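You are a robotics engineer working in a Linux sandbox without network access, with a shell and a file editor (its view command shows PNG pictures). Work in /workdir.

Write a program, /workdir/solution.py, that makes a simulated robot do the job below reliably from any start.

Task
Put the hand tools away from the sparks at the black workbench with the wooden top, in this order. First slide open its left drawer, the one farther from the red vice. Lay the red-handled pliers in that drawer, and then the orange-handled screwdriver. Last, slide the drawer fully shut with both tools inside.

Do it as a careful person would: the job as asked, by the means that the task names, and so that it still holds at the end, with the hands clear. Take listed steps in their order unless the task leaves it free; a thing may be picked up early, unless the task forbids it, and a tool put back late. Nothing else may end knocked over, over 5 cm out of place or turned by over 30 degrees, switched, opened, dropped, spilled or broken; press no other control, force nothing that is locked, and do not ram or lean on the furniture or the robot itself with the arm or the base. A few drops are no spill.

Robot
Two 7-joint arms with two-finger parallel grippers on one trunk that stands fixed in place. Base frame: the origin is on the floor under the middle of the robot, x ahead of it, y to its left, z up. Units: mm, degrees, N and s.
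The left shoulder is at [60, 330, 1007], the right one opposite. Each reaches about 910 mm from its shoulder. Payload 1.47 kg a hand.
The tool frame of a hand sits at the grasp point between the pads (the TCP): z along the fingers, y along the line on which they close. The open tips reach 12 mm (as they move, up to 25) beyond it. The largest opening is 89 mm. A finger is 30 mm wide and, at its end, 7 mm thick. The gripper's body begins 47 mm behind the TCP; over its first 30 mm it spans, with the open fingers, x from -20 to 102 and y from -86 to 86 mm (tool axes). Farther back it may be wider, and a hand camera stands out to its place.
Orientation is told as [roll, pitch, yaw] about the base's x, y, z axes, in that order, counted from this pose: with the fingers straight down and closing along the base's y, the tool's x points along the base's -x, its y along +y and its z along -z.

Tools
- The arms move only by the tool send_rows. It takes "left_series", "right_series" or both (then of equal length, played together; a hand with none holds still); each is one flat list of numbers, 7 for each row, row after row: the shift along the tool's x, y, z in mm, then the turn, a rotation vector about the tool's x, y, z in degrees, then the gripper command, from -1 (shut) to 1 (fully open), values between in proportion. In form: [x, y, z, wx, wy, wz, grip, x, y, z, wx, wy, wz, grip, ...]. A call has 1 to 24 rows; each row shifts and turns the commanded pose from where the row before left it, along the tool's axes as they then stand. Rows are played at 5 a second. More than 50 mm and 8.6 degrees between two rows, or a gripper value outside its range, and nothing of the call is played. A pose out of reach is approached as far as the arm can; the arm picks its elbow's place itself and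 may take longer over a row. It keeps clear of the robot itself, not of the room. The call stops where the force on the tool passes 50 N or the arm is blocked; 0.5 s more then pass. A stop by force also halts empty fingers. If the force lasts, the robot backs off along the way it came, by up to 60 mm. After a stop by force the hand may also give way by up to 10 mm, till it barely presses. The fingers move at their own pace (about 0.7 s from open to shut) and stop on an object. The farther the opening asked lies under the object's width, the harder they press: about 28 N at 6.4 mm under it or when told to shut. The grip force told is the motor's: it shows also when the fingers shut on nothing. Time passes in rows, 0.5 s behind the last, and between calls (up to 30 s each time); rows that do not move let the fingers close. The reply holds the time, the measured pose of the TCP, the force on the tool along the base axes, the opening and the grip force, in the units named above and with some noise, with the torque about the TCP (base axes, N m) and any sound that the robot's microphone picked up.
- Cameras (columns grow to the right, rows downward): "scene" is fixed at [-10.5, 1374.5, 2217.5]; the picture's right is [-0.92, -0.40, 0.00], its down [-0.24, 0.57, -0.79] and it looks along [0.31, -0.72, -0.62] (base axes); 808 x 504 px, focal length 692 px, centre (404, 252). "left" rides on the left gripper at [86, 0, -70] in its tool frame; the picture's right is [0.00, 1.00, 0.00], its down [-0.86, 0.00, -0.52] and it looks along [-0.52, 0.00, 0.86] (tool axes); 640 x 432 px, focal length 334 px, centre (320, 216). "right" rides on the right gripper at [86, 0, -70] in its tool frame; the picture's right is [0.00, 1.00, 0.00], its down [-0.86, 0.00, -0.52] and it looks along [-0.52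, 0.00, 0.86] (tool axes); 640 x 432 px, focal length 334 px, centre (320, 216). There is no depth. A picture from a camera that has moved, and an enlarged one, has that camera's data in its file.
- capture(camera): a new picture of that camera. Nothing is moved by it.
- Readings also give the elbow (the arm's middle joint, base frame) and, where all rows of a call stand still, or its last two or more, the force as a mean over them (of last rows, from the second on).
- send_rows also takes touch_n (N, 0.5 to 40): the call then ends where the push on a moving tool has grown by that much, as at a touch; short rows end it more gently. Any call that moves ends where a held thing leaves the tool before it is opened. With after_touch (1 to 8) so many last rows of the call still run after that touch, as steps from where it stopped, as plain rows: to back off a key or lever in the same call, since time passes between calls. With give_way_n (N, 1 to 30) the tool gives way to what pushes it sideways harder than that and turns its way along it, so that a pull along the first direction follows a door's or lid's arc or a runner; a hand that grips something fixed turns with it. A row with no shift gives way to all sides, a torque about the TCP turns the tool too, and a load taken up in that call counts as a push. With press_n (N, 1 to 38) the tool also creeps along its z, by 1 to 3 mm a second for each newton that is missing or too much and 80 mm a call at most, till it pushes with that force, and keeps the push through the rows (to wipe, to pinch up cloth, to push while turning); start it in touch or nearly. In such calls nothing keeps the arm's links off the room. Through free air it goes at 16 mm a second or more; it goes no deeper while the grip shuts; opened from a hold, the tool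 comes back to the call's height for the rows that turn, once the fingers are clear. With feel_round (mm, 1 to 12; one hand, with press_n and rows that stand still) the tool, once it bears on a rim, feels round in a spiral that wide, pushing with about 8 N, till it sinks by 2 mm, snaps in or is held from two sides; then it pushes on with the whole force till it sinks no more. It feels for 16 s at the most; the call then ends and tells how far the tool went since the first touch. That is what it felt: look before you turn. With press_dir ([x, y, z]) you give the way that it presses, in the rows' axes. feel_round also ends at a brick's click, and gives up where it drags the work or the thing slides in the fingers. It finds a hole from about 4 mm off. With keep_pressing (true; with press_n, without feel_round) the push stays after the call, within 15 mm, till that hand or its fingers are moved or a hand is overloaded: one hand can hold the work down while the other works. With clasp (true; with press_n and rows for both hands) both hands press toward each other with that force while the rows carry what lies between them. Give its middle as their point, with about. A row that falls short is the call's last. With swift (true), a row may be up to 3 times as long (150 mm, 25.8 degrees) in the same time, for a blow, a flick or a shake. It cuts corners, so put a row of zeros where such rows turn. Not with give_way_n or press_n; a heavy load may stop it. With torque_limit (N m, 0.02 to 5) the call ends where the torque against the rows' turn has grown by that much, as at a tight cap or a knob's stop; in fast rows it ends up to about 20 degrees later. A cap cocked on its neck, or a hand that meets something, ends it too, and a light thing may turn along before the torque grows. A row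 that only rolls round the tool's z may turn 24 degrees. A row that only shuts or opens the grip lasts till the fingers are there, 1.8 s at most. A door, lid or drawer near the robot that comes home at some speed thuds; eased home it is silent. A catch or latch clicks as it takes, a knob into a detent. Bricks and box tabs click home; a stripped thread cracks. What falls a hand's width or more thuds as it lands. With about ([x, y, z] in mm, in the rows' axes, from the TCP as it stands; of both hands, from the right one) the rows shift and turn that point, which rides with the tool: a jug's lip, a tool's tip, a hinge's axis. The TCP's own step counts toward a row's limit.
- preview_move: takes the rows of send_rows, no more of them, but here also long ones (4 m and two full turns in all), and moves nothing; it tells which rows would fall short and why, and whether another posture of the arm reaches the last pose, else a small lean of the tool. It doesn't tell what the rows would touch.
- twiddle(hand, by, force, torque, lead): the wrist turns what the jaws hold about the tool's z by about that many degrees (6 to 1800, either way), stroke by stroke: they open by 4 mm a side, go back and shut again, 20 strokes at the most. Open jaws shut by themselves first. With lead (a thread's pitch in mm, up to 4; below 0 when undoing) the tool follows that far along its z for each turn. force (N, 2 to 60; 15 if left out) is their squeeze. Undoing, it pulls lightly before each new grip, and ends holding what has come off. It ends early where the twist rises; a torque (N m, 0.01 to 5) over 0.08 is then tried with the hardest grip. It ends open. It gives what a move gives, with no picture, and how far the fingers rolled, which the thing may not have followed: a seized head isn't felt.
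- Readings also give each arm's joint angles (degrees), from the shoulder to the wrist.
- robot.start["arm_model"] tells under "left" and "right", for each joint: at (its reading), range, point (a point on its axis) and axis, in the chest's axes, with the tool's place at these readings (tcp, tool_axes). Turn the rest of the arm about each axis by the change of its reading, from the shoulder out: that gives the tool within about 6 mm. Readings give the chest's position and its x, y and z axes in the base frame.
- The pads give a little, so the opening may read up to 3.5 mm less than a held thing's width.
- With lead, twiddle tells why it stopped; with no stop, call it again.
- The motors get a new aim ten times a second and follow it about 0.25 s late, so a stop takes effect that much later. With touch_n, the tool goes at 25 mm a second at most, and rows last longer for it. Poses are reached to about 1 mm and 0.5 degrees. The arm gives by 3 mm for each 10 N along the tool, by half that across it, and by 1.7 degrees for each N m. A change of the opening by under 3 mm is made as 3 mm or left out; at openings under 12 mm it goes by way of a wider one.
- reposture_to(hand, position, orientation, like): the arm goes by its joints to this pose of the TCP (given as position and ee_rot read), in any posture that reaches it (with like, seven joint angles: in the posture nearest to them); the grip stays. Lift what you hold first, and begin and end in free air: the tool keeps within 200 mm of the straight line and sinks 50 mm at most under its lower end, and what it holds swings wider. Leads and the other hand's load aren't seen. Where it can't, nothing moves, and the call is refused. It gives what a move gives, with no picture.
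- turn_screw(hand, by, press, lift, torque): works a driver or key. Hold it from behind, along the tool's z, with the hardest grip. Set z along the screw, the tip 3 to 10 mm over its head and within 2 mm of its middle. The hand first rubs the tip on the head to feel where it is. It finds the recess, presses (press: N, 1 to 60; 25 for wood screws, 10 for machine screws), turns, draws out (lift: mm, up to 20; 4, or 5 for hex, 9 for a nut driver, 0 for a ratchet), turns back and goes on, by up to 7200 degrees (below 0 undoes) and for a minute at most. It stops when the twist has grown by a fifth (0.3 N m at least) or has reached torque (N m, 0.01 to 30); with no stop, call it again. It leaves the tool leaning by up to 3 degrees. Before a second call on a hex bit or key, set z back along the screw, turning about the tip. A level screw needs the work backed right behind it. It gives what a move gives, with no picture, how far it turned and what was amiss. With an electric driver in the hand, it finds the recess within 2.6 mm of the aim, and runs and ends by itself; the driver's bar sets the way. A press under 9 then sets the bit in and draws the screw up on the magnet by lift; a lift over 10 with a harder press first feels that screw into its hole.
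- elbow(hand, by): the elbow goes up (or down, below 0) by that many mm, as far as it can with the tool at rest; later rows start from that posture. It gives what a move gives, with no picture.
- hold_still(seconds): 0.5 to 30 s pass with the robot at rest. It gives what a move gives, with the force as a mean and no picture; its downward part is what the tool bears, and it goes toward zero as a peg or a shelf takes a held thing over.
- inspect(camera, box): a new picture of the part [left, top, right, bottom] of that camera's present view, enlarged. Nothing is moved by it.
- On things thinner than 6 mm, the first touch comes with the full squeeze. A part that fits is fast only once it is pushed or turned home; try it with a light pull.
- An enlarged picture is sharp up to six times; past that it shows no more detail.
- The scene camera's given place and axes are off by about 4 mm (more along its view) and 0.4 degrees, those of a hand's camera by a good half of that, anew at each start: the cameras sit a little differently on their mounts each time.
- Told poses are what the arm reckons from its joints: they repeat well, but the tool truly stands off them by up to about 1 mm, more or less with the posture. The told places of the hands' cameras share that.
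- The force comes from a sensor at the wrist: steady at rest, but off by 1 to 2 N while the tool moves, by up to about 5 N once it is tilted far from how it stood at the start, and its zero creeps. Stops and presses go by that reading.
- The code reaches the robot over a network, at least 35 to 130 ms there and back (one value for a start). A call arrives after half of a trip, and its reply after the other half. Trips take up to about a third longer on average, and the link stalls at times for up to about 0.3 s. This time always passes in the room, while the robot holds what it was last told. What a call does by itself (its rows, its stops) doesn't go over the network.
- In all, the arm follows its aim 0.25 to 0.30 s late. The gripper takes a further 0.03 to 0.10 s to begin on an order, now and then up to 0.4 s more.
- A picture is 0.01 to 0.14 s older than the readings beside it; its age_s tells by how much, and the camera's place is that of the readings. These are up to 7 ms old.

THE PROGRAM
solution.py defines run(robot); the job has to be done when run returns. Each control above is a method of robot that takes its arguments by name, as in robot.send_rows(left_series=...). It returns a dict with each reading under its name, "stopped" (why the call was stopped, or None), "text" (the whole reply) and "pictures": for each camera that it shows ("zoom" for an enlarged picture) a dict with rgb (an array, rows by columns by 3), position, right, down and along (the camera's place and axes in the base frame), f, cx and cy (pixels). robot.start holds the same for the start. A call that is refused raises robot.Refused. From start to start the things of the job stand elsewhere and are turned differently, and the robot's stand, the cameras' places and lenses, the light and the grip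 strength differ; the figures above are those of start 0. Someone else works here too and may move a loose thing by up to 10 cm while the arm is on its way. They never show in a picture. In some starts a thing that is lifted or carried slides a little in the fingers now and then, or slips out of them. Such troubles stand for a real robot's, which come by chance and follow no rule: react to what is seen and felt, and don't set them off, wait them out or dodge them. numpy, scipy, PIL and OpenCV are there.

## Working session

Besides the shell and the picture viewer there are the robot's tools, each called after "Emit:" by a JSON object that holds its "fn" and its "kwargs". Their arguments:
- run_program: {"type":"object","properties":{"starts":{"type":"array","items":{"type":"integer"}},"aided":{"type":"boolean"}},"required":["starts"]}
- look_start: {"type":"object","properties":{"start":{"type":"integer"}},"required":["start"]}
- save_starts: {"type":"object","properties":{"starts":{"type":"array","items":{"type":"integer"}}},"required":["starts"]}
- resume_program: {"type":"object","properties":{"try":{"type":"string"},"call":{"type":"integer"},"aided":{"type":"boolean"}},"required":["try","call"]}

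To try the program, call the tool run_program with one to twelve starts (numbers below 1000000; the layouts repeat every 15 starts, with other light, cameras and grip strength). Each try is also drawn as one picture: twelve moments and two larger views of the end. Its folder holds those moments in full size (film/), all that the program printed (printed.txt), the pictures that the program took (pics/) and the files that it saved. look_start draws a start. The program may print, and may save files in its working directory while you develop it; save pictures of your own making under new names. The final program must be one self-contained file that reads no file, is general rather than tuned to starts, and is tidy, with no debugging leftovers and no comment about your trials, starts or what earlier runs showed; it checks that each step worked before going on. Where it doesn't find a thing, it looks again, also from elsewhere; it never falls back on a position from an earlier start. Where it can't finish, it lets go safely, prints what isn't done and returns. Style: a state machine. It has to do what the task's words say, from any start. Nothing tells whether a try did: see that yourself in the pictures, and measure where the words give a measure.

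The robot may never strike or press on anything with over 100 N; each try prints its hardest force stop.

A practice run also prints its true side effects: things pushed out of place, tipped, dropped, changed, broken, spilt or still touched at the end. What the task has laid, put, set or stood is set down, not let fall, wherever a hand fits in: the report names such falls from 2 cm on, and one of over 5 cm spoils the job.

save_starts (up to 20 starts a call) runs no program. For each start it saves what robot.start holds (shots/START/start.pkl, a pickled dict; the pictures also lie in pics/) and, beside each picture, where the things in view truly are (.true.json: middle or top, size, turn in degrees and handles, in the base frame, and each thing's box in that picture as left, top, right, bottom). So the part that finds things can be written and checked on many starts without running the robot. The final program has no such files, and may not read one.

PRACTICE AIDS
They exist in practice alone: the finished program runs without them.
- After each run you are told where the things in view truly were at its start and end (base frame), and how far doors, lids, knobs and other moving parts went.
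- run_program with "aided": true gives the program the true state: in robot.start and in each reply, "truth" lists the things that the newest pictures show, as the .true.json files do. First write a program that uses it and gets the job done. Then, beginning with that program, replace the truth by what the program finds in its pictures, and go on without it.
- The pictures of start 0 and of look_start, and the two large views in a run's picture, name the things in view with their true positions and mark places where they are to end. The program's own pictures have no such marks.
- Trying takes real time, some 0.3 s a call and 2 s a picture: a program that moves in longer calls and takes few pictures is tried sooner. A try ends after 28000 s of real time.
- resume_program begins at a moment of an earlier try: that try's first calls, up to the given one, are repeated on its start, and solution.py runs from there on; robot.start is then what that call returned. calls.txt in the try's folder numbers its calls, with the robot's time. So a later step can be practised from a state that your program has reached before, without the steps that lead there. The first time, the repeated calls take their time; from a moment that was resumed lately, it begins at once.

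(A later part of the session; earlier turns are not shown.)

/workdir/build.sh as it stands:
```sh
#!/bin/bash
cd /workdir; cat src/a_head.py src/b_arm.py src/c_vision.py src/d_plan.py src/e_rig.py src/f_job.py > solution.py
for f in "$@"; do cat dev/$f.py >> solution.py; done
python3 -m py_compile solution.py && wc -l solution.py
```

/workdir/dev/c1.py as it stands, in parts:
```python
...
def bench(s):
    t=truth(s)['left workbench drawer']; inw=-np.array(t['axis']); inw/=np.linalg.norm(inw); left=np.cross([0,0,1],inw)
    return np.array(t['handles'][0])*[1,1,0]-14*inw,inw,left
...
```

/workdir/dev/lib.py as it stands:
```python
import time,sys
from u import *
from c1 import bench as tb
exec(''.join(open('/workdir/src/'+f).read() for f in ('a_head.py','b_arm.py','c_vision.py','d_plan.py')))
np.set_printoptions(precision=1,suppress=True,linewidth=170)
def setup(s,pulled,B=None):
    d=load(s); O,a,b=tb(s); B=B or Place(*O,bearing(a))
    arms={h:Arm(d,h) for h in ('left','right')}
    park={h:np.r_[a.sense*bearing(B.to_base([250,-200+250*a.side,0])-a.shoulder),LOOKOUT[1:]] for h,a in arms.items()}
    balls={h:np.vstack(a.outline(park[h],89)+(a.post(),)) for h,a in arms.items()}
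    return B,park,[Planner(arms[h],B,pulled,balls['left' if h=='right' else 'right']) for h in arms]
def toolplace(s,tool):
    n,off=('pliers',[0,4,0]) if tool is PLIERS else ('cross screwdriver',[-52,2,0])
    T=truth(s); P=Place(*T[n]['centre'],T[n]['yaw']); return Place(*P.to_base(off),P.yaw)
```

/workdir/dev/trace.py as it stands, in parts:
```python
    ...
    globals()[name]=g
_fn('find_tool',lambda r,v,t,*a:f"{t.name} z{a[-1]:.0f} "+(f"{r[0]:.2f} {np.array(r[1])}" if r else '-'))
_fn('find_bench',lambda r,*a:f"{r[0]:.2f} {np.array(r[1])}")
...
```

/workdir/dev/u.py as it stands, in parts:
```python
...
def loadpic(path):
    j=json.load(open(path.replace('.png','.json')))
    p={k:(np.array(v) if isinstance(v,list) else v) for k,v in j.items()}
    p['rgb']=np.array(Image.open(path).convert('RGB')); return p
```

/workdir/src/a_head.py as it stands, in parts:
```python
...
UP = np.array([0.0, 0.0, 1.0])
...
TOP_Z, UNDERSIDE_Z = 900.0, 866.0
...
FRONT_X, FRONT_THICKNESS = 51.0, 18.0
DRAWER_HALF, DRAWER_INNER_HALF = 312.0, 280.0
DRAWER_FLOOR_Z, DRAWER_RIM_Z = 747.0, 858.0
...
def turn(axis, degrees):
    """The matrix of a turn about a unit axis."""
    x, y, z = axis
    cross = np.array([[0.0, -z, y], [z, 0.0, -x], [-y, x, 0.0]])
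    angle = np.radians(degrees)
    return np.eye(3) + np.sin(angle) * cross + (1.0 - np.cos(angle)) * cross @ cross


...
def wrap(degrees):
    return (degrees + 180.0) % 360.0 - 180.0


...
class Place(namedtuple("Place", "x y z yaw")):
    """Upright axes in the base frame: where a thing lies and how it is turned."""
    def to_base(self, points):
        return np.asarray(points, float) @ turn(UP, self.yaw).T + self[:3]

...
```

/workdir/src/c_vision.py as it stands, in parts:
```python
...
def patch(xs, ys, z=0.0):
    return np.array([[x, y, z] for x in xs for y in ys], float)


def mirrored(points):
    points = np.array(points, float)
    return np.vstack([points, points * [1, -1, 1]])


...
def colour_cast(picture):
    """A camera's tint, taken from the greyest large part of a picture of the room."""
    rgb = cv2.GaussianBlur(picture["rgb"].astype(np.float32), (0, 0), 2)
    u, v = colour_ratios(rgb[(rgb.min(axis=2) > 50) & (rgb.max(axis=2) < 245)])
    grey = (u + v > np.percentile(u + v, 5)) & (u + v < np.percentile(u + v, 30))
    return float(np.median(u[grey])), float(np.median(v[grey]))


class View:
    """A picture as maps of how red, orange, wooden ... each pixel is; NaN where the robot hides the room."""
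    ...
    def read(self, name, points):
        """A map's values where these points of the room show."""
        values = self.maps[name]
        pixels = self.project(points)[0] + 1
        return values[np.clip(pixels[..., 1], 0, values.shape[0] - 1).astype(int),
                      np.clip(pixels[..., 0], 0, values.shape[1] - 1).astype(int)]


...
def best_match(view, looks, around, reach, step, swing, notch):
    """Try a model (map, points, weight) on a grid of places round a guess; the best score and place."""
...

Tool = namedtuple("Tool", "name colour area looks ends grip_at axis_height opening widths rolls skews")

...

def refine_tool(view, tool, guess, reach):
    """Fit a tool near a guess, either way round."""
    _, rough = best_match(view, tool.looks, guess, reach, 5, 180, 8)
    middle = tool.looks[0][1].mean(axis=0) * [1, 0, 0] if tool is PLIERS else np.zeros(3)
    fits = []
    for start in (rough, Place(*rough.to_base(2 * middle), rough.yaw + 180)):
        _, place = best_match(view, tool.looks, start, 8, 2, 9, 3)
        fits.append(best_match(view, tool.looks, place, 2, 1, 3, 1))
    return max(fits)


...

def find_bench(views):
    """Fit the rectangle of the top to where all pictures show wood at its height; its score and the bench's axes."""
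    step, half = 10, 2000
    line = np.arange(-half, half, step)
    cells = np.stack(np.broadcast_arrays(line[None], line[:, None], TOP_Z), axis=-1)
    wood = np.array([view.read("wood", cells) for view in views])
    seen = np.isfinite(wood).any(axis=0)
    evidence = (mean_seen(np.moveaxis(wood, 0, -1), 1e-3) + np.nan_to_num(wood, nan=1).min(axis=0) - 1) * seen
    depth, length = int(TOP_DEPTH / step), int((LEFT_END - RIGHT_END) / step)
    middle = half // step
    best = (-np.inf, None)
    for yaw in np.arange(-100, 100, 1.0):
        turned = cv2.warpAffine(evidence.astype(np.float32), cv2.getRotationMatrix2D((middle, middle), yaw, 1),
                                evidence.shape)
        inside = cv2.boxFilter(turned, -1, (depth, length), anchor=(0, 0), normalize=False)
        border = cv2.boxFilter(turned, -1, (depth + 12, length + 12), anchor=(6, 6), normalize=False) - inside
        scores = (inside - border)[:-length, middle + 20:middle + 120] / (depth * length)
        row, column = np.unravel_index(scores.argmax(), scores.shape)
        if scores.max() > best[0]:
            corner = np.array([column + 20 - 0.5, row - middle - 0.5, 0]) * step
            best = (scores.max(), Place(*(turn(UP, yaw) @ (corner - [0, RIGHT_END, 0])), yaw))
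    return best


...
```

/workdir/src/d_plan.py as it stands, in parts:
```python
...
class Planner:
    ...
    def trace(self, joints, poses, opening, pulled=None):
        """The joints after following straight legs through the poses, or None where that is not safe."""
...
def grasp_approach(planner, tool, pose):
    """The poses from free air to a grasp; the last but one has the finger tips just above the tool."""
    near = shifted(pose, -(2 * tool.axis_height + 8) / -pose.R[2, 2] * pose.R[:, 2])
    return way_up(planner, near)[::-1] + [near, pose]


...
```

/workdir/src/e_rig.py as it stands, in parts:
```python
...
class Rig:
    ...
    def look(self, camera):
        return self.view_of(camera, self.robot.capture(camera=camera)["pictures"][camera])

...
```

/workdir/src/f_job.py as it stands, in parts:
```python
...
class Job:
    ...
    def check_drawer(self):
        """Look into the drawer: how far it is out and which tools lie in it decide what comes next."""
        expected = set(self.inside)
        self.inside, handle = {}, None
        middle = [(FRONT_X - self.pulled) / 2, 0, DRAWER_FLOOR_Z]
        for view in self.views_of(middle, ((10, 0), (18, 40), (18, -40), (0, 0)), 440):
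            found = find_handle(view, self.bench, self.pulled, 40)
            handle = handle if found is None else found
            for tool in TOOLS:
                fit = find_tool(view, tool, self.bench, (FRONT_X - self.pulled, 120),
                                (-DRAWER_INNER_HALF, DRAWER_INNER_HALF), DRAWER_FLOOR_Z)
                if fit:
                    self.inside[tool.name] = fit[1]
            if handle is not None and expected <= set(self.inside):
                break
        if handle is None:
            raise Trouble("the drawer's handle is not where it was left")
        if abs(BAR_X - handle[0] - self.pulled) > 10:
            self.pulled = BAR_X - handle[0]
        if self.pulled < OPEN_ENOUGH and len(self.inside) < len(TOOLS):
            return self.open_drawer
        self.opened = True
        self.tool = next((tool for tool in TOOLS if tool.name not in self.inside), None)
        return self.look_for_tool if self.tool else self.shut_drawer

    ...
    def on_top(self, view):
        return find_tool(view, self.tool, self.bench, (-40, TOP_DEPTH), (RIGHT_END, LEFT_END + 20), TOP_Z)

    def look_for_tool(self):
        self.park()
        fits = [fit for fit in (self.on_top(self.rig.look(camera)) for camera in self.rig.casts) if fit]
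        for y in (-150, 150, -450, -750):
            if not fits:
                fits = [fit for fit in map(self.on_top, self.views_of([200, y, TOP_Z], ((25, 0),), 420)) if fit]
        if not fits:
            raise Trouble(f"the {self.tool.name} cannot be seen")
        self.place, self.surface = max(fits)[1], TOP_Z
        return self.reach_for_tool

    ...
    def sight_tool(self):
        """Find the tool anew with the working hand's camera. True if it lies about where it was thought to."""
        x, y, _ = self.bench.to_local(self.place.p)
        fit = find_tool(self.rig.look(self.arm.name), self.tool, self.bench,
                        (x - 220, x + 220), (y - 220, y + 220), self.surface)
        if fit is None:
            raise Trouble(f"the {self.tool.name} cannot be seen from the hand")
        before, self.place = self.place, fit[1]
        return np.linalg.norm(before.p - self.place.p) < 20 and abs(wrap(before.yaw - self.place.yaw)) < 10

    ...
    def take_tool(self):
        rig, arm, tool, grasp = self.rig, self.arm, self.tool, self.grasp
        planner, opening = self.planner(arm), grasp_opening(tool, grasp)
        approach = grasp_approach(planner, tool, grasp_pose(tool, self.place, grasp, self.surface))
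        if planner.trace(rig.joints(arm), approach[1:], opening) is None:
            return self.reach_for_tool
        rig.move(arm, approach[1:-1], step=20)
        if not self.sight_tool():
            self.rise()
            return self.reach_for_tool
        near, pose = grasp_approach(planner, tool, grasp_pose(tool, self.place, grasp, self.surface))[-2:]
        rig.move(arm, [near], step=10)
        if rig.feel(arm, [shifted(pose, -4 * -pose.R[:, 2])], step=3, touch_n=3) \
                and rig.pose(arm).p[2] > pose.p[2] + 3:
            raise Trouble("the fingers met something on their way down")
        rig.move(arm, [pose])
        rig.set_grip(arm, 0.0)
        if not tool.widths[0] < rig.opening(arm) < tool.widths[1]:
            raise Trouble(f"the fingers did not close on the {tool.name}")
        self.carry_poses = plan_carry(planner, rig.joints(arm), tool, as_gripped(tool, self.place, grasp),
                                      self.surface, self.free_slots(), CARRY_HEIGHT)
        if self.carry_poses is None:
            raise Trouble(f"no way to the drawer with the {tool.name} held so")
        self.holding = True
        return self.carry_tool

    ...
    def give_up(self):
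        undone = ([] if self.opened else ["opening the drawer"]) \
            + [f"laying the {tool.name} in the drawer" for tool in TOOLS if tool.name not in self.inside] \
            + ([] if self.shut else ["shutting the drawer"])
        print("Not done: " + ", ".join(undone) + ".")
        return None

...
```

View /workdir/pics/m.png

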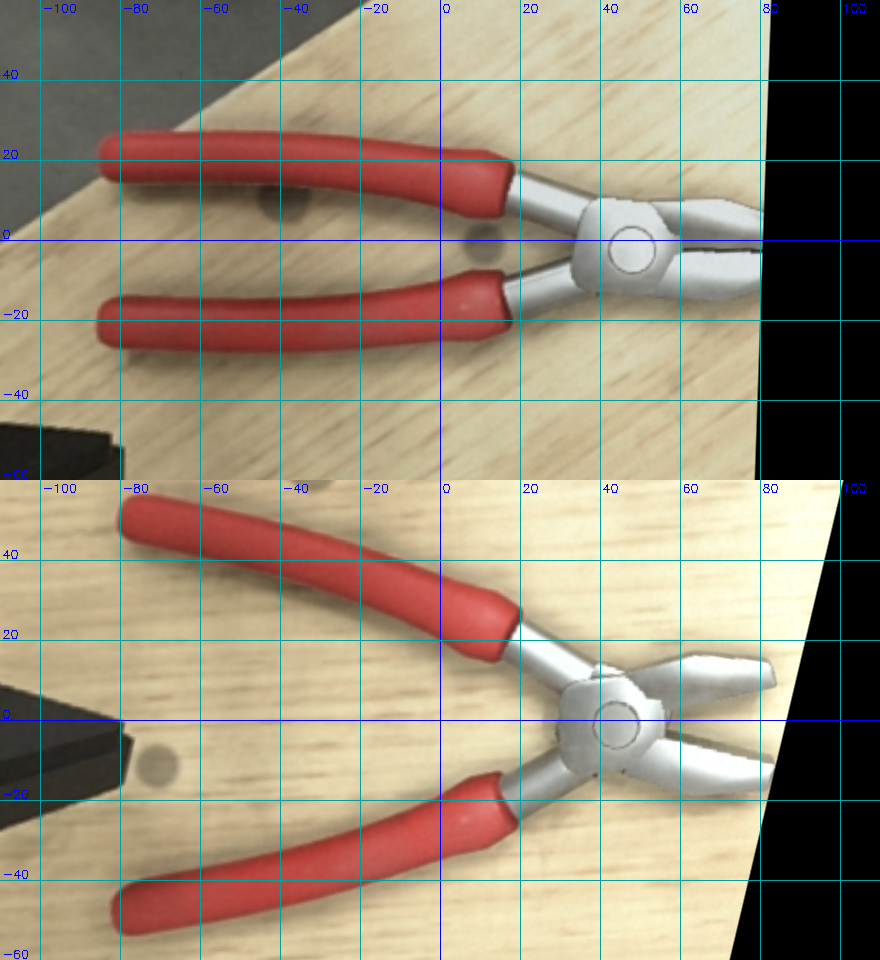

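```bash
cd /workdir && python3 - <<'E'
import re
s=open('src/c_vision.py').read()
a=s.index('Tool = namedtuple(');b=s.index('_BOW = ')
s=s[:a]+'''Tool = namedtuple("Tool", "name colour area looks coloured_at ends grip_at axis_height opening widths rolls skews")
Fit = namedtuple("Fit", "score place tool")


def pliers(spread):
    """The pliers, nose towards +x, with each leg swung out by so many degrees about the hinge."""
    hinge = np.array([46.0, 0.0, 0.0])
    spine = [(-83, 20.5), (-72, 21), (-60, 21), (-48, 21), (-36, 20.3), (-24, 19.2), (-12, 17.8), (0, 16), (9, 15)]

    def legs(points):
        return mirrored((np.array(points, float) - hinge) @ turn(UP, -spread).T + hinge)

    looks = [("red", legs([[x, y + dy, 0] for x, y in spine for dy in (-3.5, 3.5)]), 1.0),
             ("red", legs([[x, y + dy, 0] for x, y in spine for dy in (-11, 11)]), -0.6),
             ("red", legs(patch((-97, -92, 21, 26), (15, 20))), -0.3),
             ("odd", legs(patch(range(36, 85, 8), (-5,))), 0.15),
             ("odd", patch(range(-157, -108, 8), (-5, 5)), -0.15)]
    return Tool(name="pliers", colour="red", area=(500, 7000), looks=looks, coloured_at=-36.0, ends=(-88, 88),
                grip_at=spread - 4.0, axis_height=7.0, opening=min(89.0, 76.0 + 2 * spread), widths=(38, 60),
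                rolls=(0, -4, 4), skews=(0, -12, 12, -24, 24))


def screwdriver():
    """The screwdriver, from its handle's middle with the tip towards +x."""
    looks = [("orange", patch((-47, -43, -39), (-10, -7, 7, 10), 5), 0.3),
             ("orange", patch((32, 37, 42, 47), (-8, -3, 3, 8), 5), 0.3),
             ("dull", patch(range(-30, 25, 6), (-11, 0, 11), 5), 0.35),
             ("orange", patch(range(-30, 25, 6), (0,), 10), -0.2),
             ("orange", patch((30, 32, 34), (-6, 0, 6), 5), 0.1),
             ("orange", patch((-34, -32, -30), (-6, 0, 6), 5), -0.1),
             ("orange", mirrored([[-44, 20, 0], [-58, 5, 0], [58, 7, 0], [34, 17, 0], [40, 17, 0], [46, 17, 0]]), -0.3),
             ("odd", patch(range(60, 145, 8), (0,)), 0.15),
             ("odd", patch(range(-140, -55, 8), (0,)), -0.15)]
    return Tool(name="screwdriver", colour="orange", area=(80, 2500), looks=looks, coloured_at=0.0, ends=(-52, 151),
                grip_at=2.0, axis_height=15.5, opening=60.0, widths=(22, 37),
                rolls=(0, -8, 8, -16, 16), skews=(0, -16, 16, -32, 32))


# The tools in the order of the task, each in all the shapes that it can take.
TOOLS = {"pliers": [pliers(spread) for spread in range(0, 19, 2)], "screwdriver": [screwdriver()]}

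'''+s[b:]
a=s.index('def refine_tool');b=s.index('def find_bench')
s=s[:a]+'''def best_fit(fits):
    return max((fit for fit in fits if fit), key=lambda fit: fit.score, default=None)


def refine_tool(view, shapes, guess, reach):
    """Fit a tool near a guess, either way round and in each of its shapes."""
    def fit(tools, places, *grid):
        return best_fit(Fit(*best_match(view, tool.looks, place, *grid), tool) for tool in tools for place in places)

    _, rough, tool = fit(shapes[::3], [guess], reach, 5, 180, 8)
    flipped = Place(*rough.to_base([2 * tool.coloured_at, 0, 0]), rough.yaw + 180)
    return fit(shapes, [fit(shapes, [rough, flipped], 8, 2, 9, 3).place], 2, 1, 3, 1)


def find_tool(view, name, bench, xs, ys, surface):
    """Search a level area of the bench (ranges in its axes) for a tool; its fit, or None."""
    step, tool = 3, TOOLS[name][0]
    xs, ys = np.arange(*xs, step), np.arange(*ys, step)
    cells = bench.to_base(np.stack(np.broadcast_arrays(xs[:, None], ys[None], surface + tool.axis_height), axis=-1))
    coloured = view.read(tool.colour, cells) > 0.5
    count, labels = cv2.connectedComponents(cv2.dilate(coloured.astype(np.uint8), np.ones((15, 15))))
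    blobs = [cells[coloured & (labels == label)] for label in range(1, count)]
    fit = best_fit(refine_tool(view, TOOLS[name], Place(*blob.mean(axis=0), 0.0), 55)
                   for blob in sorted(blobs, key=len, reverse=True)[:8]
                   if tool.area[0] < len(blob) * step ** 2 < tool.area[1])
    return fit if fit and fit.score > 0.6 else None


'''+s[b:]
open('src/c_vision.py','w').write(s)

s=open('src/f_job.py').read()
s=s.replace('''            for tool in TOOLS:
                fit = find_tool(view, tool, self.bench, (FRONT_X - self.pulled, 120),
                                (-DRAWER_INNER_HALF, DRAWER_INNER_HALF), DRAWER_FLOOR_Z)
                if fit:
                    self.inside[tool.name] = fit[1]''','''            for name in TOOLS:
                fit = find_tool(view, name, self.bench, (FRONT_X - self.pulled, 120),
                                (-DRAWER_INNER_HALF, DRAWER_INNER_HALF), DRAWER_FLOOR_Z)
                if fit:
                    self.inside[name] = fit.place''')
s=s.replace("self.tool = next((tool for tool in TOOLS if tool.name not in self.inside), None)","self.tool = next((shapes[0] for name, shapes in TOOLS.items() if name not in self.inside), None)")
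s=s.replace("find_tool(view, self.tool, self.bench, (-40","find_tool(view, self.tool.name, self.bench, (-40")
s=s.replace("self.place, self.surface = max(fits)[1], TOP_Z","_, self.place, self.tool = best_fit(fits)\n        self.surface = TOP_Z")
s=s.replace("find_tool(self.rig.look(self.arm.name), self.tool, self.bench,","find_tool(self.rig.look(self.arm.name), self.tool.name, self.bench,")
s=s.replace("""        before, self.place = self.place, fit[1]
        return np.linalg.norm(before.p - self.place.p) < 20 and abs(wrap(before.yaw - self.place.yaw)) < 10""","""        same = (np.linalg.norm(fit.place.p - self.place.p) < 20 and abs(wrap(fit.place.yaw - self.place.yaw)) < 10
                and abs(fit.tool.grip_at - self.tool.grip_at) < 5)
        _, self.place, self.tool = fit
        return same""")
s=s.replace('''[f"laying the {tool.name} in the drawer" for tool in TOOLS if tool.name not in self.inside]''','''[f"laying the {name} in the drawer" for name in TOOLS if name not in self.inside]''')
s=s.replace('''        near, pose = grasp_approach(planner, tool, grasp_pose''','''        tool = self.tool
        near, pose = grasp_approach(planner, tool, grasp_pose''')
open('src/f_job.py','w').write(s)
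s=open('dev/trace.py').read()
s=s.replace('''f"{t.name} z{a[-1]:.0f} "+(f"{r[0]:.2f} {np.array(r[1])}" if r else '-')''','''f"{t} z{a[-1]:.0f} "+(f"{r[0]:.2f} {np.array(r[1])} g={r[2].grip_at}" if r else '-')''')
open('dev/trace.py','w').write(s)
E
cat > dev/h2.py <<'E'
from lib import *
import glob
R='/workdir/runs/005_start0/pics/'
B=Place(649,133,0,0)
cast=colour_cast(loadpic(R+'000_right.png'))
for f in sorted(glob.glob(R+'*_right.png'))[4:12]:
    v=View(loadpic(f),cast,np.zeros((0,4)))
    t=time.time(); r=find_tool(v,'pliers',B,(-40,400),(-700,-200),900)
    print(f[-14:],r and (round(r.score,2),np.array(r.place),r.tool.grip_at+4),round(time.time()-t,2))
E
cd dev && python3 h2.py; cd ..; ./build.sh trace
```

```text
/041_right.png (np.float64(1.12), array([ 713.9, -360.6,  907. ,   54. ]), 0.0) 0.7
/047_right.png (np.float64(1.11), array([ 713.3, -358.5,  907. ,   57. ]), 0.0) 0.67
/049_right.png (np.float64(1.03), array([ 745.6, -359.9,  907. ,   86. ]), 14.0) 0.68
/055_right.png (np.float64(1.12), array([ 746.6, -359.3,  907. ,   87. ]), 14.0) 0.67
/058_right.png (np.float64(0.84), array([ 745.3, -359.2,  907. ,   86. ]), 12.0) 0.68
/064_right.png (np.float64(1.1), array([ 747.3, -362.2,  907. ,   87. ]), 14.0) 0.68
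/067_right.png (np.float64(1.1), array([ 747.8, -361.8,  907. ,   87. ]), 14.0) 0.65
/070_right.png (np.float64(0.84), array([ 745.5, -358.9,  907. ,   87. ]), 14.0) 0.68
1231 solution.py
```

Emit:
{"fn": "run_program", "kwargs": {"starts": [0,1,2]}}

```text
start 0: the program ran to its end; ended at 201 s after 99 calls; force stops 0; side effects: none; picture: runs/006_start0/film.png
truly, at the start (base frame, mm): left workbench drawer middle [845.0, 129.0, 778.0], slid to 0.0 (shut 0.0, open 415.0); pliers middle [718.0, -360.0, 908.0], turned 56.0 degrees; cross screwdriver middle [737.0, -2.0, 915.0], turned 149.0 degrees
truly, at the end (base frame, mm): left workbench drawer middle [845.0, 129.0, 778.0], slid to -0.0 (shut 0.0, open 415.0); pliers middle [840.0, 13.0, 755.0], turned 90.0 degrees; cross screwdriver middle [833.0, 258.0, 762.0], turned 90.0 degrees
truly, parts that move: left workbench drawer slides from 0 (shut) to 415 (open) mm: 0 at the start, 0 to 299.2 on the way, -0 at the end; right workbench drawer slides from 0 (shut) to 415 (open) mm: 0 at the start, 0 to 0 on the way, 0 at the end; vice jaw slides from 0 (shut) to 80 (open) mm: 0 at the start, 0 to 0 on the way, 0 at the end; vice screw bar turns from 0 (shut) to 200 (open) degrees: 0 at the start, 0 to 0 on the way, 0 at the end
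99.1 arm=left
   post l p=[ 512.6  132.9 1089.2] q=[  20   17    1   73    5  104 -159] dq=1.2
   rows l n=1  p=[ 512.9  133.2 1089.8] err=[0.3 0.2 0.1] F=[0.1 0.4 0.2] w=88.8 q=[  20   17    1   73    5  104 -159]  
   find_handle [-286.1   -4.   799.5]
   find_tool pliers z747 1.15 [534.9  13.8 754.   88. ] g=-4.0
   find_tool screwdriver z747 1.09 [533.9 209.3 762.5  89. ] g=2.0
== shut_drawer t=149.3 pulled=299.1 arm=left
   post l p=[ 441.6  285.4 1458. ] q=[  6 -35   0  95   0  60   0] dq=0.3
   post r p=[322.7 133.1 980.1] q=[ 77   5   0 120 -60  59  22] dq=2.1
   rows r n=1  p=[321.9 133.6 979.9] err=[ 0.  -0.  -0.1] F=[ 0.5 -0.1  0.5] w=35.7 q=[ 77   5   0 120 -60  59  22]  
   rows r n=9  p=[312.7 133.6 806.5] err=[ 0.2 -0.1 -0.3] F=[ 0.5 -0.5  0.1] w=35.7 q=[ 88  41   0 116 -89  82  67]  
   rows r n=11 {'touch_n': 6} p=[361.4 133.3 800.5] err=[-0.6 -0.3  0.6] F=[0.6 0.  0.5] w=35.7 q=[ 84  42  -3 115 -94  78  67]  
   rows r n=1  p=[361.4 134.  799.3] err=[-0.6  0.4 -0.6] F=[ 0.4 -0.3  0.6] w=11.1 q=[ 84  42  -3 115 -94  78  67]  
   rows r n=1  p=[361.4 134.  799.3] err=[0. 0. 0.] F=[0.3 0.  0.4] w=11.1 q=[ 84  42  -3 115 -94  78  67]  
   rows r n=24 {'touch_n': 22} p=[477.6 134.  799.4] err=[-2.7  0.2  0.1] F=[-3.2 -1.2  0.3] w=11.1 q=[  76   46  -10  108 -103   67   66]  
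   rows r n=24 {'touch_n': 22} p=[596.6 134.2 799.4] err=[-2.6  0.7  0.1] F=[-3.4 -2.4  0.4] w=11.1 q=[  65   54  -13   92 -109   57   63]  
   rows r n=14 {'touch_n': 22} p=[660.9 134.2 799.5] err=[-7.6  0.8  0.2] F=[-13.1  -5.6   0.4] w=11.1 q=[  59   61  -14   80 -110   51   59]  ['heard: click']
   rows r n=1  p=[660.9 134.1 799.4] err=[-7.6  0.7  0.1] F=[ 0.8 -0.2  0.6] w=35.7 q=[  59   61  -14   80 -111   51   59]  
   rows r n=5  p=[618.4 132.9 807.5] err=[-0.6 -0.6  1.2] F=[ 0.8 -0.2  0.3] w=35.7 q=[  63   55  -14   89 -110   55   61]  
   rows r n=10  p=[550.8 134.1 980.3] err=[-0.6  0.9  0.3] F=[ 0.4 -0.2  0.4] w=35.7 q=[ 52  23   0  99 -63  42   5]  
shut_drawer: the drawer stands -0 mm open
== recover t=192.4 pulled=-0.4 arm=right
== check_shut t=192.4 pulled=-0.4 arm=right
   post r p=[433.8 133.6 963.4] q=[ 71  16  -2 117 -89  61 130] dq=1.3
   rows r n=1  p=[434.  133.5 963.3] err=[ 0.5  0.5 -0.4] F=[ 0.8 -0.2  0.4] w=88.8 q=[ 71  16  -2 117 -89  61 130]  
   find_front_edge [645.3 133.    0.    0. ]
   find_handle [ 17.  -10.  799.5]
   post r p=[ 444.2 -347.3 1458.2] q=[ -2 -35   0  95   0  60   0] dq=0.3
Both tools are in the left drawer, and it is shut.

start 1: the program ran to its end; ended at 155 s after 74 calls; force stops 0; side effects: none; picture: runs/006_start1/film.png
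truly, at the start (base frame, mm): left workbench drawer middle [845.0, 179.0, 778.0], slid to 0.0 (shut 0.0, open 415.0); pliers middle [676.0, -339.0, 908.0], turned 79.0 degrees; cross screwdriver middle [719.0, 30.0, 915.0], turned -16.0 degrees
truly, at the end (base frame, mm): left workbench drawer middle [845.0, 179.0, 778.0], slid to 0.0 (shut 0.0, open 415.0); pliers middle [833.0, 297.0, 755.0], turned 72.0 degrees; cross screwdriver middle [719.0, 30.0, 915.0], turned -16.0 degrees
truly, parts that move: left workbench drawer slides from 0 (shut) to 415 (open) mm: 0 at the start, 0 to 298.2 on the way, 0 at the end; right workbench drawer slides from 0 (shut) to 415 (open) mm: 0 at the start, 0 to 0 on the way, 0 at the end; vice jaw slides from 0 (shut) to 80 (open) mm: 0 at the start, 0 to 0 on the way, 0 at the end; vice screw bar turns from 0 (shut) to 200 (open) degrees: 0 at the start, 0 to 0 on the way, 0 at the end
2   6  54 -22]  
== check_drawer t=107.8 pulled=298.5 arm=right
   post r p=[ 414.7  174.3 1073.7] q=[ 68  14  -4  91 -34  63  77] dq=1.4
   rows r n=1  p=[ 414.7  174.3 1073.7] err=[-0.6 -0.6  0.8] F=[-0.6  0.3  0.1] w=88.9 q=[ 68  14  -4  91 -34  63  77]  
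   find_handle [-277.5    4.   799.5]
   find_tool pliers z747 1.15 [532.9 302.8 754.   71. ] g=-4.0
   find_tool screwdriver z747 0.65 [692.5   8.4 762.5 -13. ] g=2.0
== shut_drawer t=112.5 pulled=298.5 arm=right
   post r p=[318.5 159.  979.3] q=[ 70   2   2 126 -72  42  28] dq=2.1
   rows r n=1  p=[318.5 159.1 979.6] err=[ 0.9 -0.  -0.3] F=[-0.4 -0.2  0. ] w=35.6 q=[ 70   1   2 126 -72  42  28]  
   rows r n=9  p=[308.6 159.7 806.4] err=[ 0.1 -0.5 -0.4] F=[-1.1 -0.1 -0.2] w=35.6 q=[  82   38    4  124 -107   79   73]  
   rows r n=10 {'touch_n': 6} p=[357.4 173.2 799.6] err=[ 1.1 -0.  -0.5] F=[-1.1  0.1  0.1] w=35.6 q=[  78   41    1  119 -112   75   72]  
   rows r n=1  p=[357.2 173.2 799.7] err=[ 0.9 -0.  -0.4] F=[-1.1  0.   0.1] w=11.2 q=[  78   41    1  119 -112   75   72]  
   rows r n=1  p=[357.2 173.2 799.7] err=[0. 0. 0.] F=[-1.5 -0.9  0.7] w=11.2 q=[  78   41    1  119 -112   75   72]  
   rows r n=24 {'touch_n': 22} p=[472.7 173.2 799.7] err=[-3.1 -0.3  0. ] F=[-5.5 -1.6  2.3] w=11.2 q=[  70   45   -6  110 -123   64   73]  
   rows r n=24 {'touch_n': 22} p=[590.7 173.4 799.7] err=[-3.8 -0.3  0. ] F=[-4.5 -1.  -0.2] w=11.2 q=[  60   53   -9   94 -131   53   72]  
   rows r n=14 {'touch_n': 22} p=[655.4 173.2 799.6] err=[-8.3 -0.7 -0.1] F=[-13.6  -4.2   3.6] w=11.2 q=[  55   60  -10   81 -133   46   71]  ['heard: click']
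   rows r n=1  p=[655.4 173.1 799.5] err=[-8.3 -0.8 -0.2] F=[-0.8 -0.4  0. ] w=36.0 q=[  55   60  -10   81 -133   46   71]  
   rows r n=5  p=[614.8 158.1 806.8] err=[-1.1 -2.7  0.4] F=[-0.9  0.  -0.6] w=36.0 q=[  58   52  -10   93 -133   50   73]  
   rows r n=10  p=[544.3 157.9 980.7] err=[-1.8 -2.   0.7] F=[-0.9  0.2  0.2] w=36.0 q=[ 48  21  -2 104 -71  22  10]  
shut_drawer: the drawer stands 0 mm open
== recover t=146.3 pulled=0.3 arm=right
== check_shut t=146.3 pulled=0.3 arm=right
   post r p=[428.6 174.8 963.6] q=[ 74  22  -3 109 -86  62 127] dq=1.7
   rows r n=1  p=[428.8 174.7 963.7] err=[ 0.2 -0.2 -0.2] F=[-0.3  0.   0.3] w=88.9 q=[ 74  22  -3 109 -86  62 127]  
   find_front_edge [651.7 175.    0.   -0.1]
   find_handle [ 15.    4.  799.5]
   post r p=[ 444.5 -327.  1457.9] q=[  0 -35   0  95   0  60   0] dq=0.5
Both tools are in the left drawer, and it is shut.

start 2: the program ran to its end; ended at 192 s after 97 calls; force stops 0; side effects: none; picture: runs/006_start2/film.png
truly, at the start (base frame, mm): left workbench drawer middle [689.0, -506.0, 778.0], slid to 0.0 (shut 0.0, open 415.0); pliers middle [489.0, -667.0, 908.0], turned 98.0 degrees; cross screwdriver middle [723.0, -585.0, 915.0], turned 145.0 degrees; tape measure middle [398.0, -822.0, 933.0], turned -45.0 degrees
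truly, at the end (base frame, mm): left workbench drawer middle [689.0, -506.0, 778.0], slid to -0.0 (shut 0.0, open 415.0); pliers middle [599.0, -580.0, 755.0], turned 46.0 degrees; cross screwdriver middle [764.0, -400.0, 762.0], turned -136.0 degrees
truly, parts that move: left workbench drawer slides from 0 (shut) to 415 (open) mm: 0 at the start, 0 to 286.9 on the way, -0 at the end; right workbench drawer slides from 0 (shut) to 415 (open) mm: 0 at the start, 0 to 0 on the way, 0 at the end
t=141.2 pulled=289.1 arm=right
   post r p=[ 458.  -273.  1089.4] q=[  -3   -6    4  103   11   94 -135] dq=4.6
   rows r n=1  p=[ 458.3 -273.  1089.2] err=[-0.2 -0.2  0.2] F=[ 0.1  0.2 -0.1] w=88.3 q=[  -3   -6    4  103   11   94 -135]  
   find_handle [-274.1    0.   799.5]
   find_tool pliers z747 1.15 [ 394.4 -373.7  754.    45. ] g=-4.0
   find_tool screwdriver z747 1.16 [ 603.1 -158.6  762.5 -137. ] g=2.0
== shut_drawer t=145.4 pulled=289.1 arm=right
   post r p=[ 326.7 -143.   979.9] q=[ 62 -20   4 143 -45  82  38] dq=2.9
   rows r n=1  p=[ 326.8 -143.   980. ] err=[-0.7 -0.2  0. ] F=[-0.1  0.3 -0.2] w=36.3 q=[ 62 -20   4 143 -45  82  38]  
   rows r n=9  p=[ 320.5 -136.   807. ] err=[-0.3  0.2  0.2] F=[ 0.   0.3 -0.4] w=36.3 q=[ 67  32  10 134 -60  94  80]  
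   rows r n=10 {'touch_n': 6} p=[ 356.1 -171.3  799.3] err=[ 0.1 -0.2 -0.6] F=[-0.2  0.4 -0.4] w=36.3 q=[ 63  32   6 138 -67  89  81]  
   rows r n=1  p=[ 356.1 -171.5  798.6] err=[ 0.1 -0.4 -1.3] F=[ 0.1  0.8 -5.1] w=11.2 q=[ 63  32   6 138 -67  89  82]  
   rows r n=1  p=[ 356.1 -171.5  798.6] err=[0. 0. 0.] F=[-0.8  0.5 -1.8] w=11.2 q=[ 63  32   6 138 -67  89  82]  
   rows r n=24 {'touch_n': 22} p=[ 438.6 -254.2  798.6] err=[-1.9  0.9  0. ] F=[-4.   1.3 -0.3] w=11.2 q=[ 54  29  -6 143 -84  80  83]  
   rows r n=24 {'touch_n': 22} p=[ 522.6 -337.8  798.7] err=[-2.4  1.   0.1] F=[-4.2  2.  -0.8] w=11.2 q=[  44   32  -16  140 -103   72   83]  
   rows r n=12 {'touch_n': 22} p=[ 558.9 -374.5  798.7] err=[-8.3  6.1  0.1] F=[-19.1   9.4  -0.3] w=11.2 q=[  38   34  -19  136 -111   68   83]  ['heard: click']
   rows r n=1  p=[ 559.3 -374.7  797.1] err=[-7.9  5.9 -1.5] F=[ 0.1  0.3 -0.2] w=35.6 q=[  38   34  -19  136 -110   68   83]  
   rows r n=5  p=[ 531.3 -346.1  806.2] err=[-0.7 -0.3  0.6] F=[ 0.   0.1 -0.2] w=35.6 q=[  42   30  -17  140 -105   71   82]  
   rows r n=10  p=[ 480.7 -295.2  980.6] err=[-0.9  0.3  0.6] F=[ 0.3  0.6 -0.4] w=35.6 q=[ 42 -21 -17 146 -69  57  22]  
shut_drawer: the drawer stands 2 mm open
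== recover t=181.7 pulled=2.2 arm=right
== check_shut t=181.7 pulled=2.2 arm=right
   post r p=[ 399.7 -214.6  964. ] q=[ 46 -12  10 150 -68  81 138] dq=0.7
   rows r n=1  p=[ 399.7 -214.4  964.1] err=[-0.3  0.1 -0.2] F=[ 0.   0.3 -0.3] w=88.7 q=[ 46 -12  10 150 -68  81 138]  
   find_front_edge [ 548.9 -362.1    0.   -44.8]
   find_handle [ 15.   -2.8 799.5]
   post r p=[ 247.9 -665.8 1458.2] q=[-60 -35   0  95   0  60   0] dq=0.5
Both tools are in the left drawer, and it is shut.
```

```bash
cd /workdir && sed -n 28,200p runs/006_start0/printed.txt | cut -c1-200
```

```text
   find_handle [-288.1  -10.   799.5]
   find_tool pliers z747 -
   find_tool screwdriver z747 -
== look_for_tool t=55.1 pulled=299.1 arm=right
   post r p=[ 444.6 -346.6 1456.9] q=[ -3 -35   0  95   0  60   0] dq=0.3
   find_tool pliers z900 0.91 [ 701.7 -356.9  907.    55. ] g=-4.0
   find_tool pliers z900 1.10 [ 714.  -359.3  907.    56. ] g=-4.0
   find_tool pliers z900 1.15 [ 710.6 -358.2  907.    55. ] g=-4.0
== reach_for_tool t=59.2 pulled=299.1 arm=right
   post r p=[ 669.  -363.3 1024.9] q=[ -6  24   0  78   7  75 -62] dq=0.2
   rows r n=1  p=[ 668.8 -363.3 1025.4] err=[-0.2 -0.3  0.4] F=[0.4 0.2 0.4] w=75.6 q=[ -6  24   0  77   7  75 -62]  
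   find_tool pliers z900 1.12 [ 712.1 -359.5  907.    57. ] g=-4.0
== take_tool t=70.3 pulled=299.1 arm=right Grasp(facing=0, skew=0, pitch=8, roll=0)
   rows r n=5  p=[ 708.3 -366.4  949. ] err=[0.7 0.  0.5] F=[0.4 0.1 0.5] w=75.6 q=[ -6  34   1  74   8  68 -65]  
   find_tool pliers z900 1.09 [ 711.  -360.7  907.    57. ] g=-4.0
   rows r n=1  p=[ 706.6 -367.2  948. ] err=[ 0.1  0.4 -0.5] F=[0.1 0.1 0.3] w=75.6 q=[ -6  34   1  75   8  68 -65]  
   rows r n=9 {'touch_n': 3} p=[ 708.2 -364.3  922.6] err=[-0.3  0.2  0. ] F=[ 0.2 -0.2  0.3] w=75.6 q=[ -6  35   1  77   8  65 -65]  
   rows r n=1  p=[ 707.9 -364.6  926.7] err=[-0.3  0.4  0.2] F=[-0.1 -0.1  0.2] w=75.6 q=[ -6  34   1  77   8  65 -65]  
   rows r n=1  p=[ 708.2 -364.9  927. ] err=[0.  0.1 0.5] F=[-0.5  1.5  0. ] w=52.5 q=[ -6  35   1  76   8  66 -66]  
== carry_tool t=80.8 pulled=299.1 arm=right
   rows r n=8  p=[ 676.9 -362.2 1011.8] err=[-0.7  0.1 -1. ] F=[ 0.2  0.1 -2.4] w=52.5 q=[ -6  26   1  76   7  74 -64]  
   rows r n=24  p=[ 532.6    3.5 1012.7] err=[-0.9 -0.2 -0.1] F=[ 0.2  0.3 -2.1] w=52.8 q=[ 19  17  16  90   2  69 -57]  
   rows r n=10  p=[533.8   3.4 804.4] err=[ 0.3 -0.3 -0.4] F=[ 0.2  0.1 -1.9] w=52.8 q=[ 20  30  15 106  -1  40 -57]  
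== lay_tool t=91.2 pulled=299.1 arm=right
   rows r n=9 {'touch_n': 2.5} p=[532.7   3.5 774. ] err=[-0.8 -0.2  2.2] F=[ 0.  0. -2.] w=52.8 q=[ 20  34  15 107  -2  36 -57] stopped in row 9 (right hand): the force on the tool changed by as much
   rows r n=1  p=[532.8   3.6 774.2] err=[0.1 0.1 0.2] F=[0.1 0.  0.1] w=70.5 q=[ 20  34  15 107  -2  36 -57]  
   rows r n=2  p=[532.6   1.6 788.7] err=[-0.2  0.2 -0.1] F=[0.  0.2 0. ] w=70.5 q=[ 19  32  15 107  -1  38 -57]  
   rows r n=10  p=[ 532.8    1.2 1024.4] err=[ 0.  -0.2 -0.6] F=[ 0.3  0.1 -0.2] w=70.5 q=[ 17  17  18  88   2  71 -57]  
== check_drawer t=98.6 pulled=299.1 arm=right
   post r p=[ 419.5  132.7 1072.8] q=[ 59   7   4 100 -37  60  77] dq=5.8
   rows r n=1  p=[ 419.5  132.6 1072.9] err=[-0.4 -0.4  0.2] F=[ 0.2 -0.2  0.5] w=88.8 q=[ 59   7   4 100 -37  60  77]  
   find_handle [-288.1  -10.   799.5]
   find_tool pliers z747 1.15 [532.6   7.8 754.   88. ] g=-4.0
   find_tool screwdriver z747 -
== look_for_tool t=103.1 pulled=299.1 arm=right
   post r p=[ 443.6 -346.5 1457.6] q=[ -2 -35   0  95   0  60   0] dq=0.2
   find_tool screwdriver z900 0.95 [772.3 -30.3 915.5 146. ] g=2.0
   find_tool screwdriver z900 0.89 [779.5 -38.2 915.5 151. ] g=2.0
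   find_tool screwdriver z900 0.72 [782.9 -27.5 915.5 149. ] g=2.0
== reach_for_tool t=108.7 pulled=299.1 arm=right
   post l p=[ 705.     6.9 1025.2] q=[ 25  32   1  71   3  53 -10] dq=0.4
   rows l n=1  p=[ 705.7    5.7 1024.9] err=[-0.1 -0.4 -0.1] F=[ 0.9 -0.9 -0.7] w=60.0 q=[ 25  33   1  71   3  53 -10]  
   find_tool screwdriver z900 1.12 [779.1 -27.3 915.5 149. ] g=2.0
== take_tool t=117.6 pulled=299.1 arm=left Grasp(facing=180, skew=0, pitch=24, roll=0)
   rows l n=5  p=[761.  -16.8 970. ] err=[-0.2 -0.2  0.4] F=[ 0.7 -0.9 -0.9] w=60.0 q=[26 51  0 49  2 56 -6]  
   find_tool screwdriver z900 1.09 [778.3 -28.8 915.5 148. ] g=2.0
   rows l n=1  p=[760.5 -17.7 969.4] err=[-0.2  0.1 -0.2] F=[ 0.8 -0.7 -0.6] w=60.0 q=[26 52  0 49  3 56 -7]  
   rows l n=16 {'touch_n': 3} p=[776.6 -27.7 927.5] err=[-0.2  0.1  0.5] F=[ 0.8 -0.7 -0.6] w=60.0 q=[26 60  0 40  2 56 -7]  
   rows l n=1  p=[775.3 -27.2 930.1] err=[-0.1 -0.2 -0.5] F=[ 0.8 -1.  -0.6] w=60.0 q=[26 60  0 41  2 56 -7]  
   rows l n=1  p=[775.5 -27.  931.5] err=[ 0.1 -0.   0.9] F=[ 1.1 -0.7  1.3] w=33.6 q=[26 60  0 41  2 56 -7]  
== carry_tool t=127.8 pulled=299.1 arm=left
   rows l n=9  p=[ 725.6   -3.8 1016.1] err=[-0.1 -0.9 -0.3] F=[ 0.6 -0.7 -1.2] w=33.6 q=[26 39  1 63  2 55 -7]  
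   rows l n=24  p=[ 533.4  211.8 1016.4] err=[ 0.1 -0.6 -0. ] F=[ 0.9  0.  -0.6] w=33.6 q=[-10   0  13 112  26  69 -96]  
   rows l n=10  p=[533.3 211.8 807.6] err=[-0.  -0.6 -0.8] F=[ 0.8 -0.1 -0.6] w=33.6 q=[  -8   18   15  126   32   39 -110]  
== lay_tool t=138.7 pulled=299.1 arm=left
   rows l n=9 {'touch_n': 2.5} p=[534.3 211.8 778.1] err=[ 1.  -0.6  2.7] F=[1.  0.3 0.5] w=33.6 q=[  -8   22   15  126   33   35 -112] stopped in row 9 (left hand): the force on the tool changed by a
   rows l n=1  p=[534.3 211.8 778.1] err=[0. 0. 0.] F=[1.  0.  0.4] w=51.6 q=[  -8   22   15  126   33   35 -112]  
   rows l n=2  p=[534.2 218.  792. ] err=[-0.1  0.1  0.2] F=[ 1.  -0.1  0.4] w=51.6 q=[  -8   20   15  126   32   37 -112]  
   rows l n=10  p=[ 533.4  217.8 1024.9] err=[-0.9 -0.1 -0.1] F=[ 0.9 -0.2  0.2] w=51.6 q=[-10   0  13 111  26  70 -96]  
== check_drawer t=146.0 pulled=299.1 arm=left
   post l p=[ 512.6  132.9 1089.2] q=[  20   17    1   73    5  104 -159] dq=1.2
   rows l n=1  p=[ 512.9  133.2 1089.8] err=[0.3 0.2 0.1] F=[0.1 0.4 0.2] w=88.8 q=[  20   17    1   73    5  104 -159]  
   find_handle [-286.1   -4.   799.5]
   find_tool pliers z747 1.15 [534.9  13.8 754.   88. ] g=-4.0
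   find_tool screwdriver z747 1.09 [533.9 209.3 762.5  89. ] g=2.0
== shut_drawer t=149.3 pulled=299.1 arm=left
   post l p=[ 441.6  285.4 1458. ] q=[  6 -35   0  95   0  60   0] dq=0.3
   post r p=[322.7 133.1 980.1] q=[ 77   5   0 120 -60  59  22] dq=2.1
   rows r n=1  p=[321.9 133.6 979.9] err=[ 0.  -0.  -0.1] F=[ 0.5 -0.1  0.5] w=35.7 q=[ 77   5   0 120 -60  59  22]  
   rows r n=9  p=[312.7 133.6 806.5] err=[ 0.2 -0.1 -0.3] F=[ 0.5 -0.5  0.1] w=35.7 q=[ 88  41   0 116 -89  82  67]  
   rows r n=11 {'touch_n': 6} p=[361.4 133.3 800.5] err=[-0.6 -0.3  0.6] F=[0.6 0.  0.5] w=35.7 q=[ 84  42  -3 115 -94  78  67]  
   rows r n=1  p=[361.4 134.  799.3] err=[-0.6  0.4 -0.6] F=[ 0.4 -0.3  0.6] w=11.1 q=[ 84  42  -3 115 -94  78  67]  
   rows r n=1  p=[361.4 134.  799.3] err=[0. 0. 0.] F=[0.3 0.  0.4] w=11.1 q=[ 84  42  -3 115 -94  78  67]  
   rows r n=24 {'touch_n': 22} p=[477.6 134.  799.4] err=[-2.7  0.2  0.1] F=[-3.2 -1.2  0.3] w=11.1 q=[  76   46  -10  108 -103   67   66]  
   rows r n=24 {'touch_n': 22} p=[596.6 134.2 799.4] err=[-2.6  0.7  0.1] F=[-3.4 -2.4  0.4] w=11.1 q=[  65   54  -13   92 -109   57   63]  
   rows r n=14 {'touch_n': 22} p=[660.9 134.2 799.5] err=[-7.6  0.8  0.2] F=[-13.1  -5.6   0.4] w=11.1 q=[  59   61  -14   80 -110   51   59]  ['heard: click']
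   rows r n=1  p=[660.9 134.1 799.4] err=[-7.6  0.7  0.1] F=[ 0.8 -0.2  0.6] w=35.7 q=[  59   61  -14   80 -111   51   59]  
   rows r n=5  p=[618.4 132.9 807.5] err=[-0.6 -0.6  1.2] F=[ 0.8 -0.2  0.3] w=35.7 q=[  63   55  -14   89 -110   55   61]  
   rows r n=10  p=[550.8 134.1 980.3] err=[-0.6  0.9  0.3] F=[ 0.4 -0.2  0.4] w=35.7 q=[ 52  23   0  99 -63  42   5]  
shut_drawer: the drawer stands -0 mm open
== recover t=192.4 pulled=-0.4 arm=right
== check_shut t=192.4 pulled=-0.4 arm=right
   post r p=[433.8 133.6 963.4] q=[ 71  16  -2 117 -89  61 130] dq=1.3
   rows r n=1  p=[434.  133.5 963.3] err=[ 0.5  0.5 -0.4] F=[ 0.8 -0.2  0.4] w=88.8 q=[ 71  16  -2 117 -89  61 130]  
   find_front_edge [645.3 133.    0.    0. ]
   find_handle [ 17.  -10.  799.5]
   post r p=[ 444.2 -347.3 1458.2] q=[ -2 -35   0  95   0  60   0] dq=0.3
Both tools are in the left drawer, and it is shut.
```

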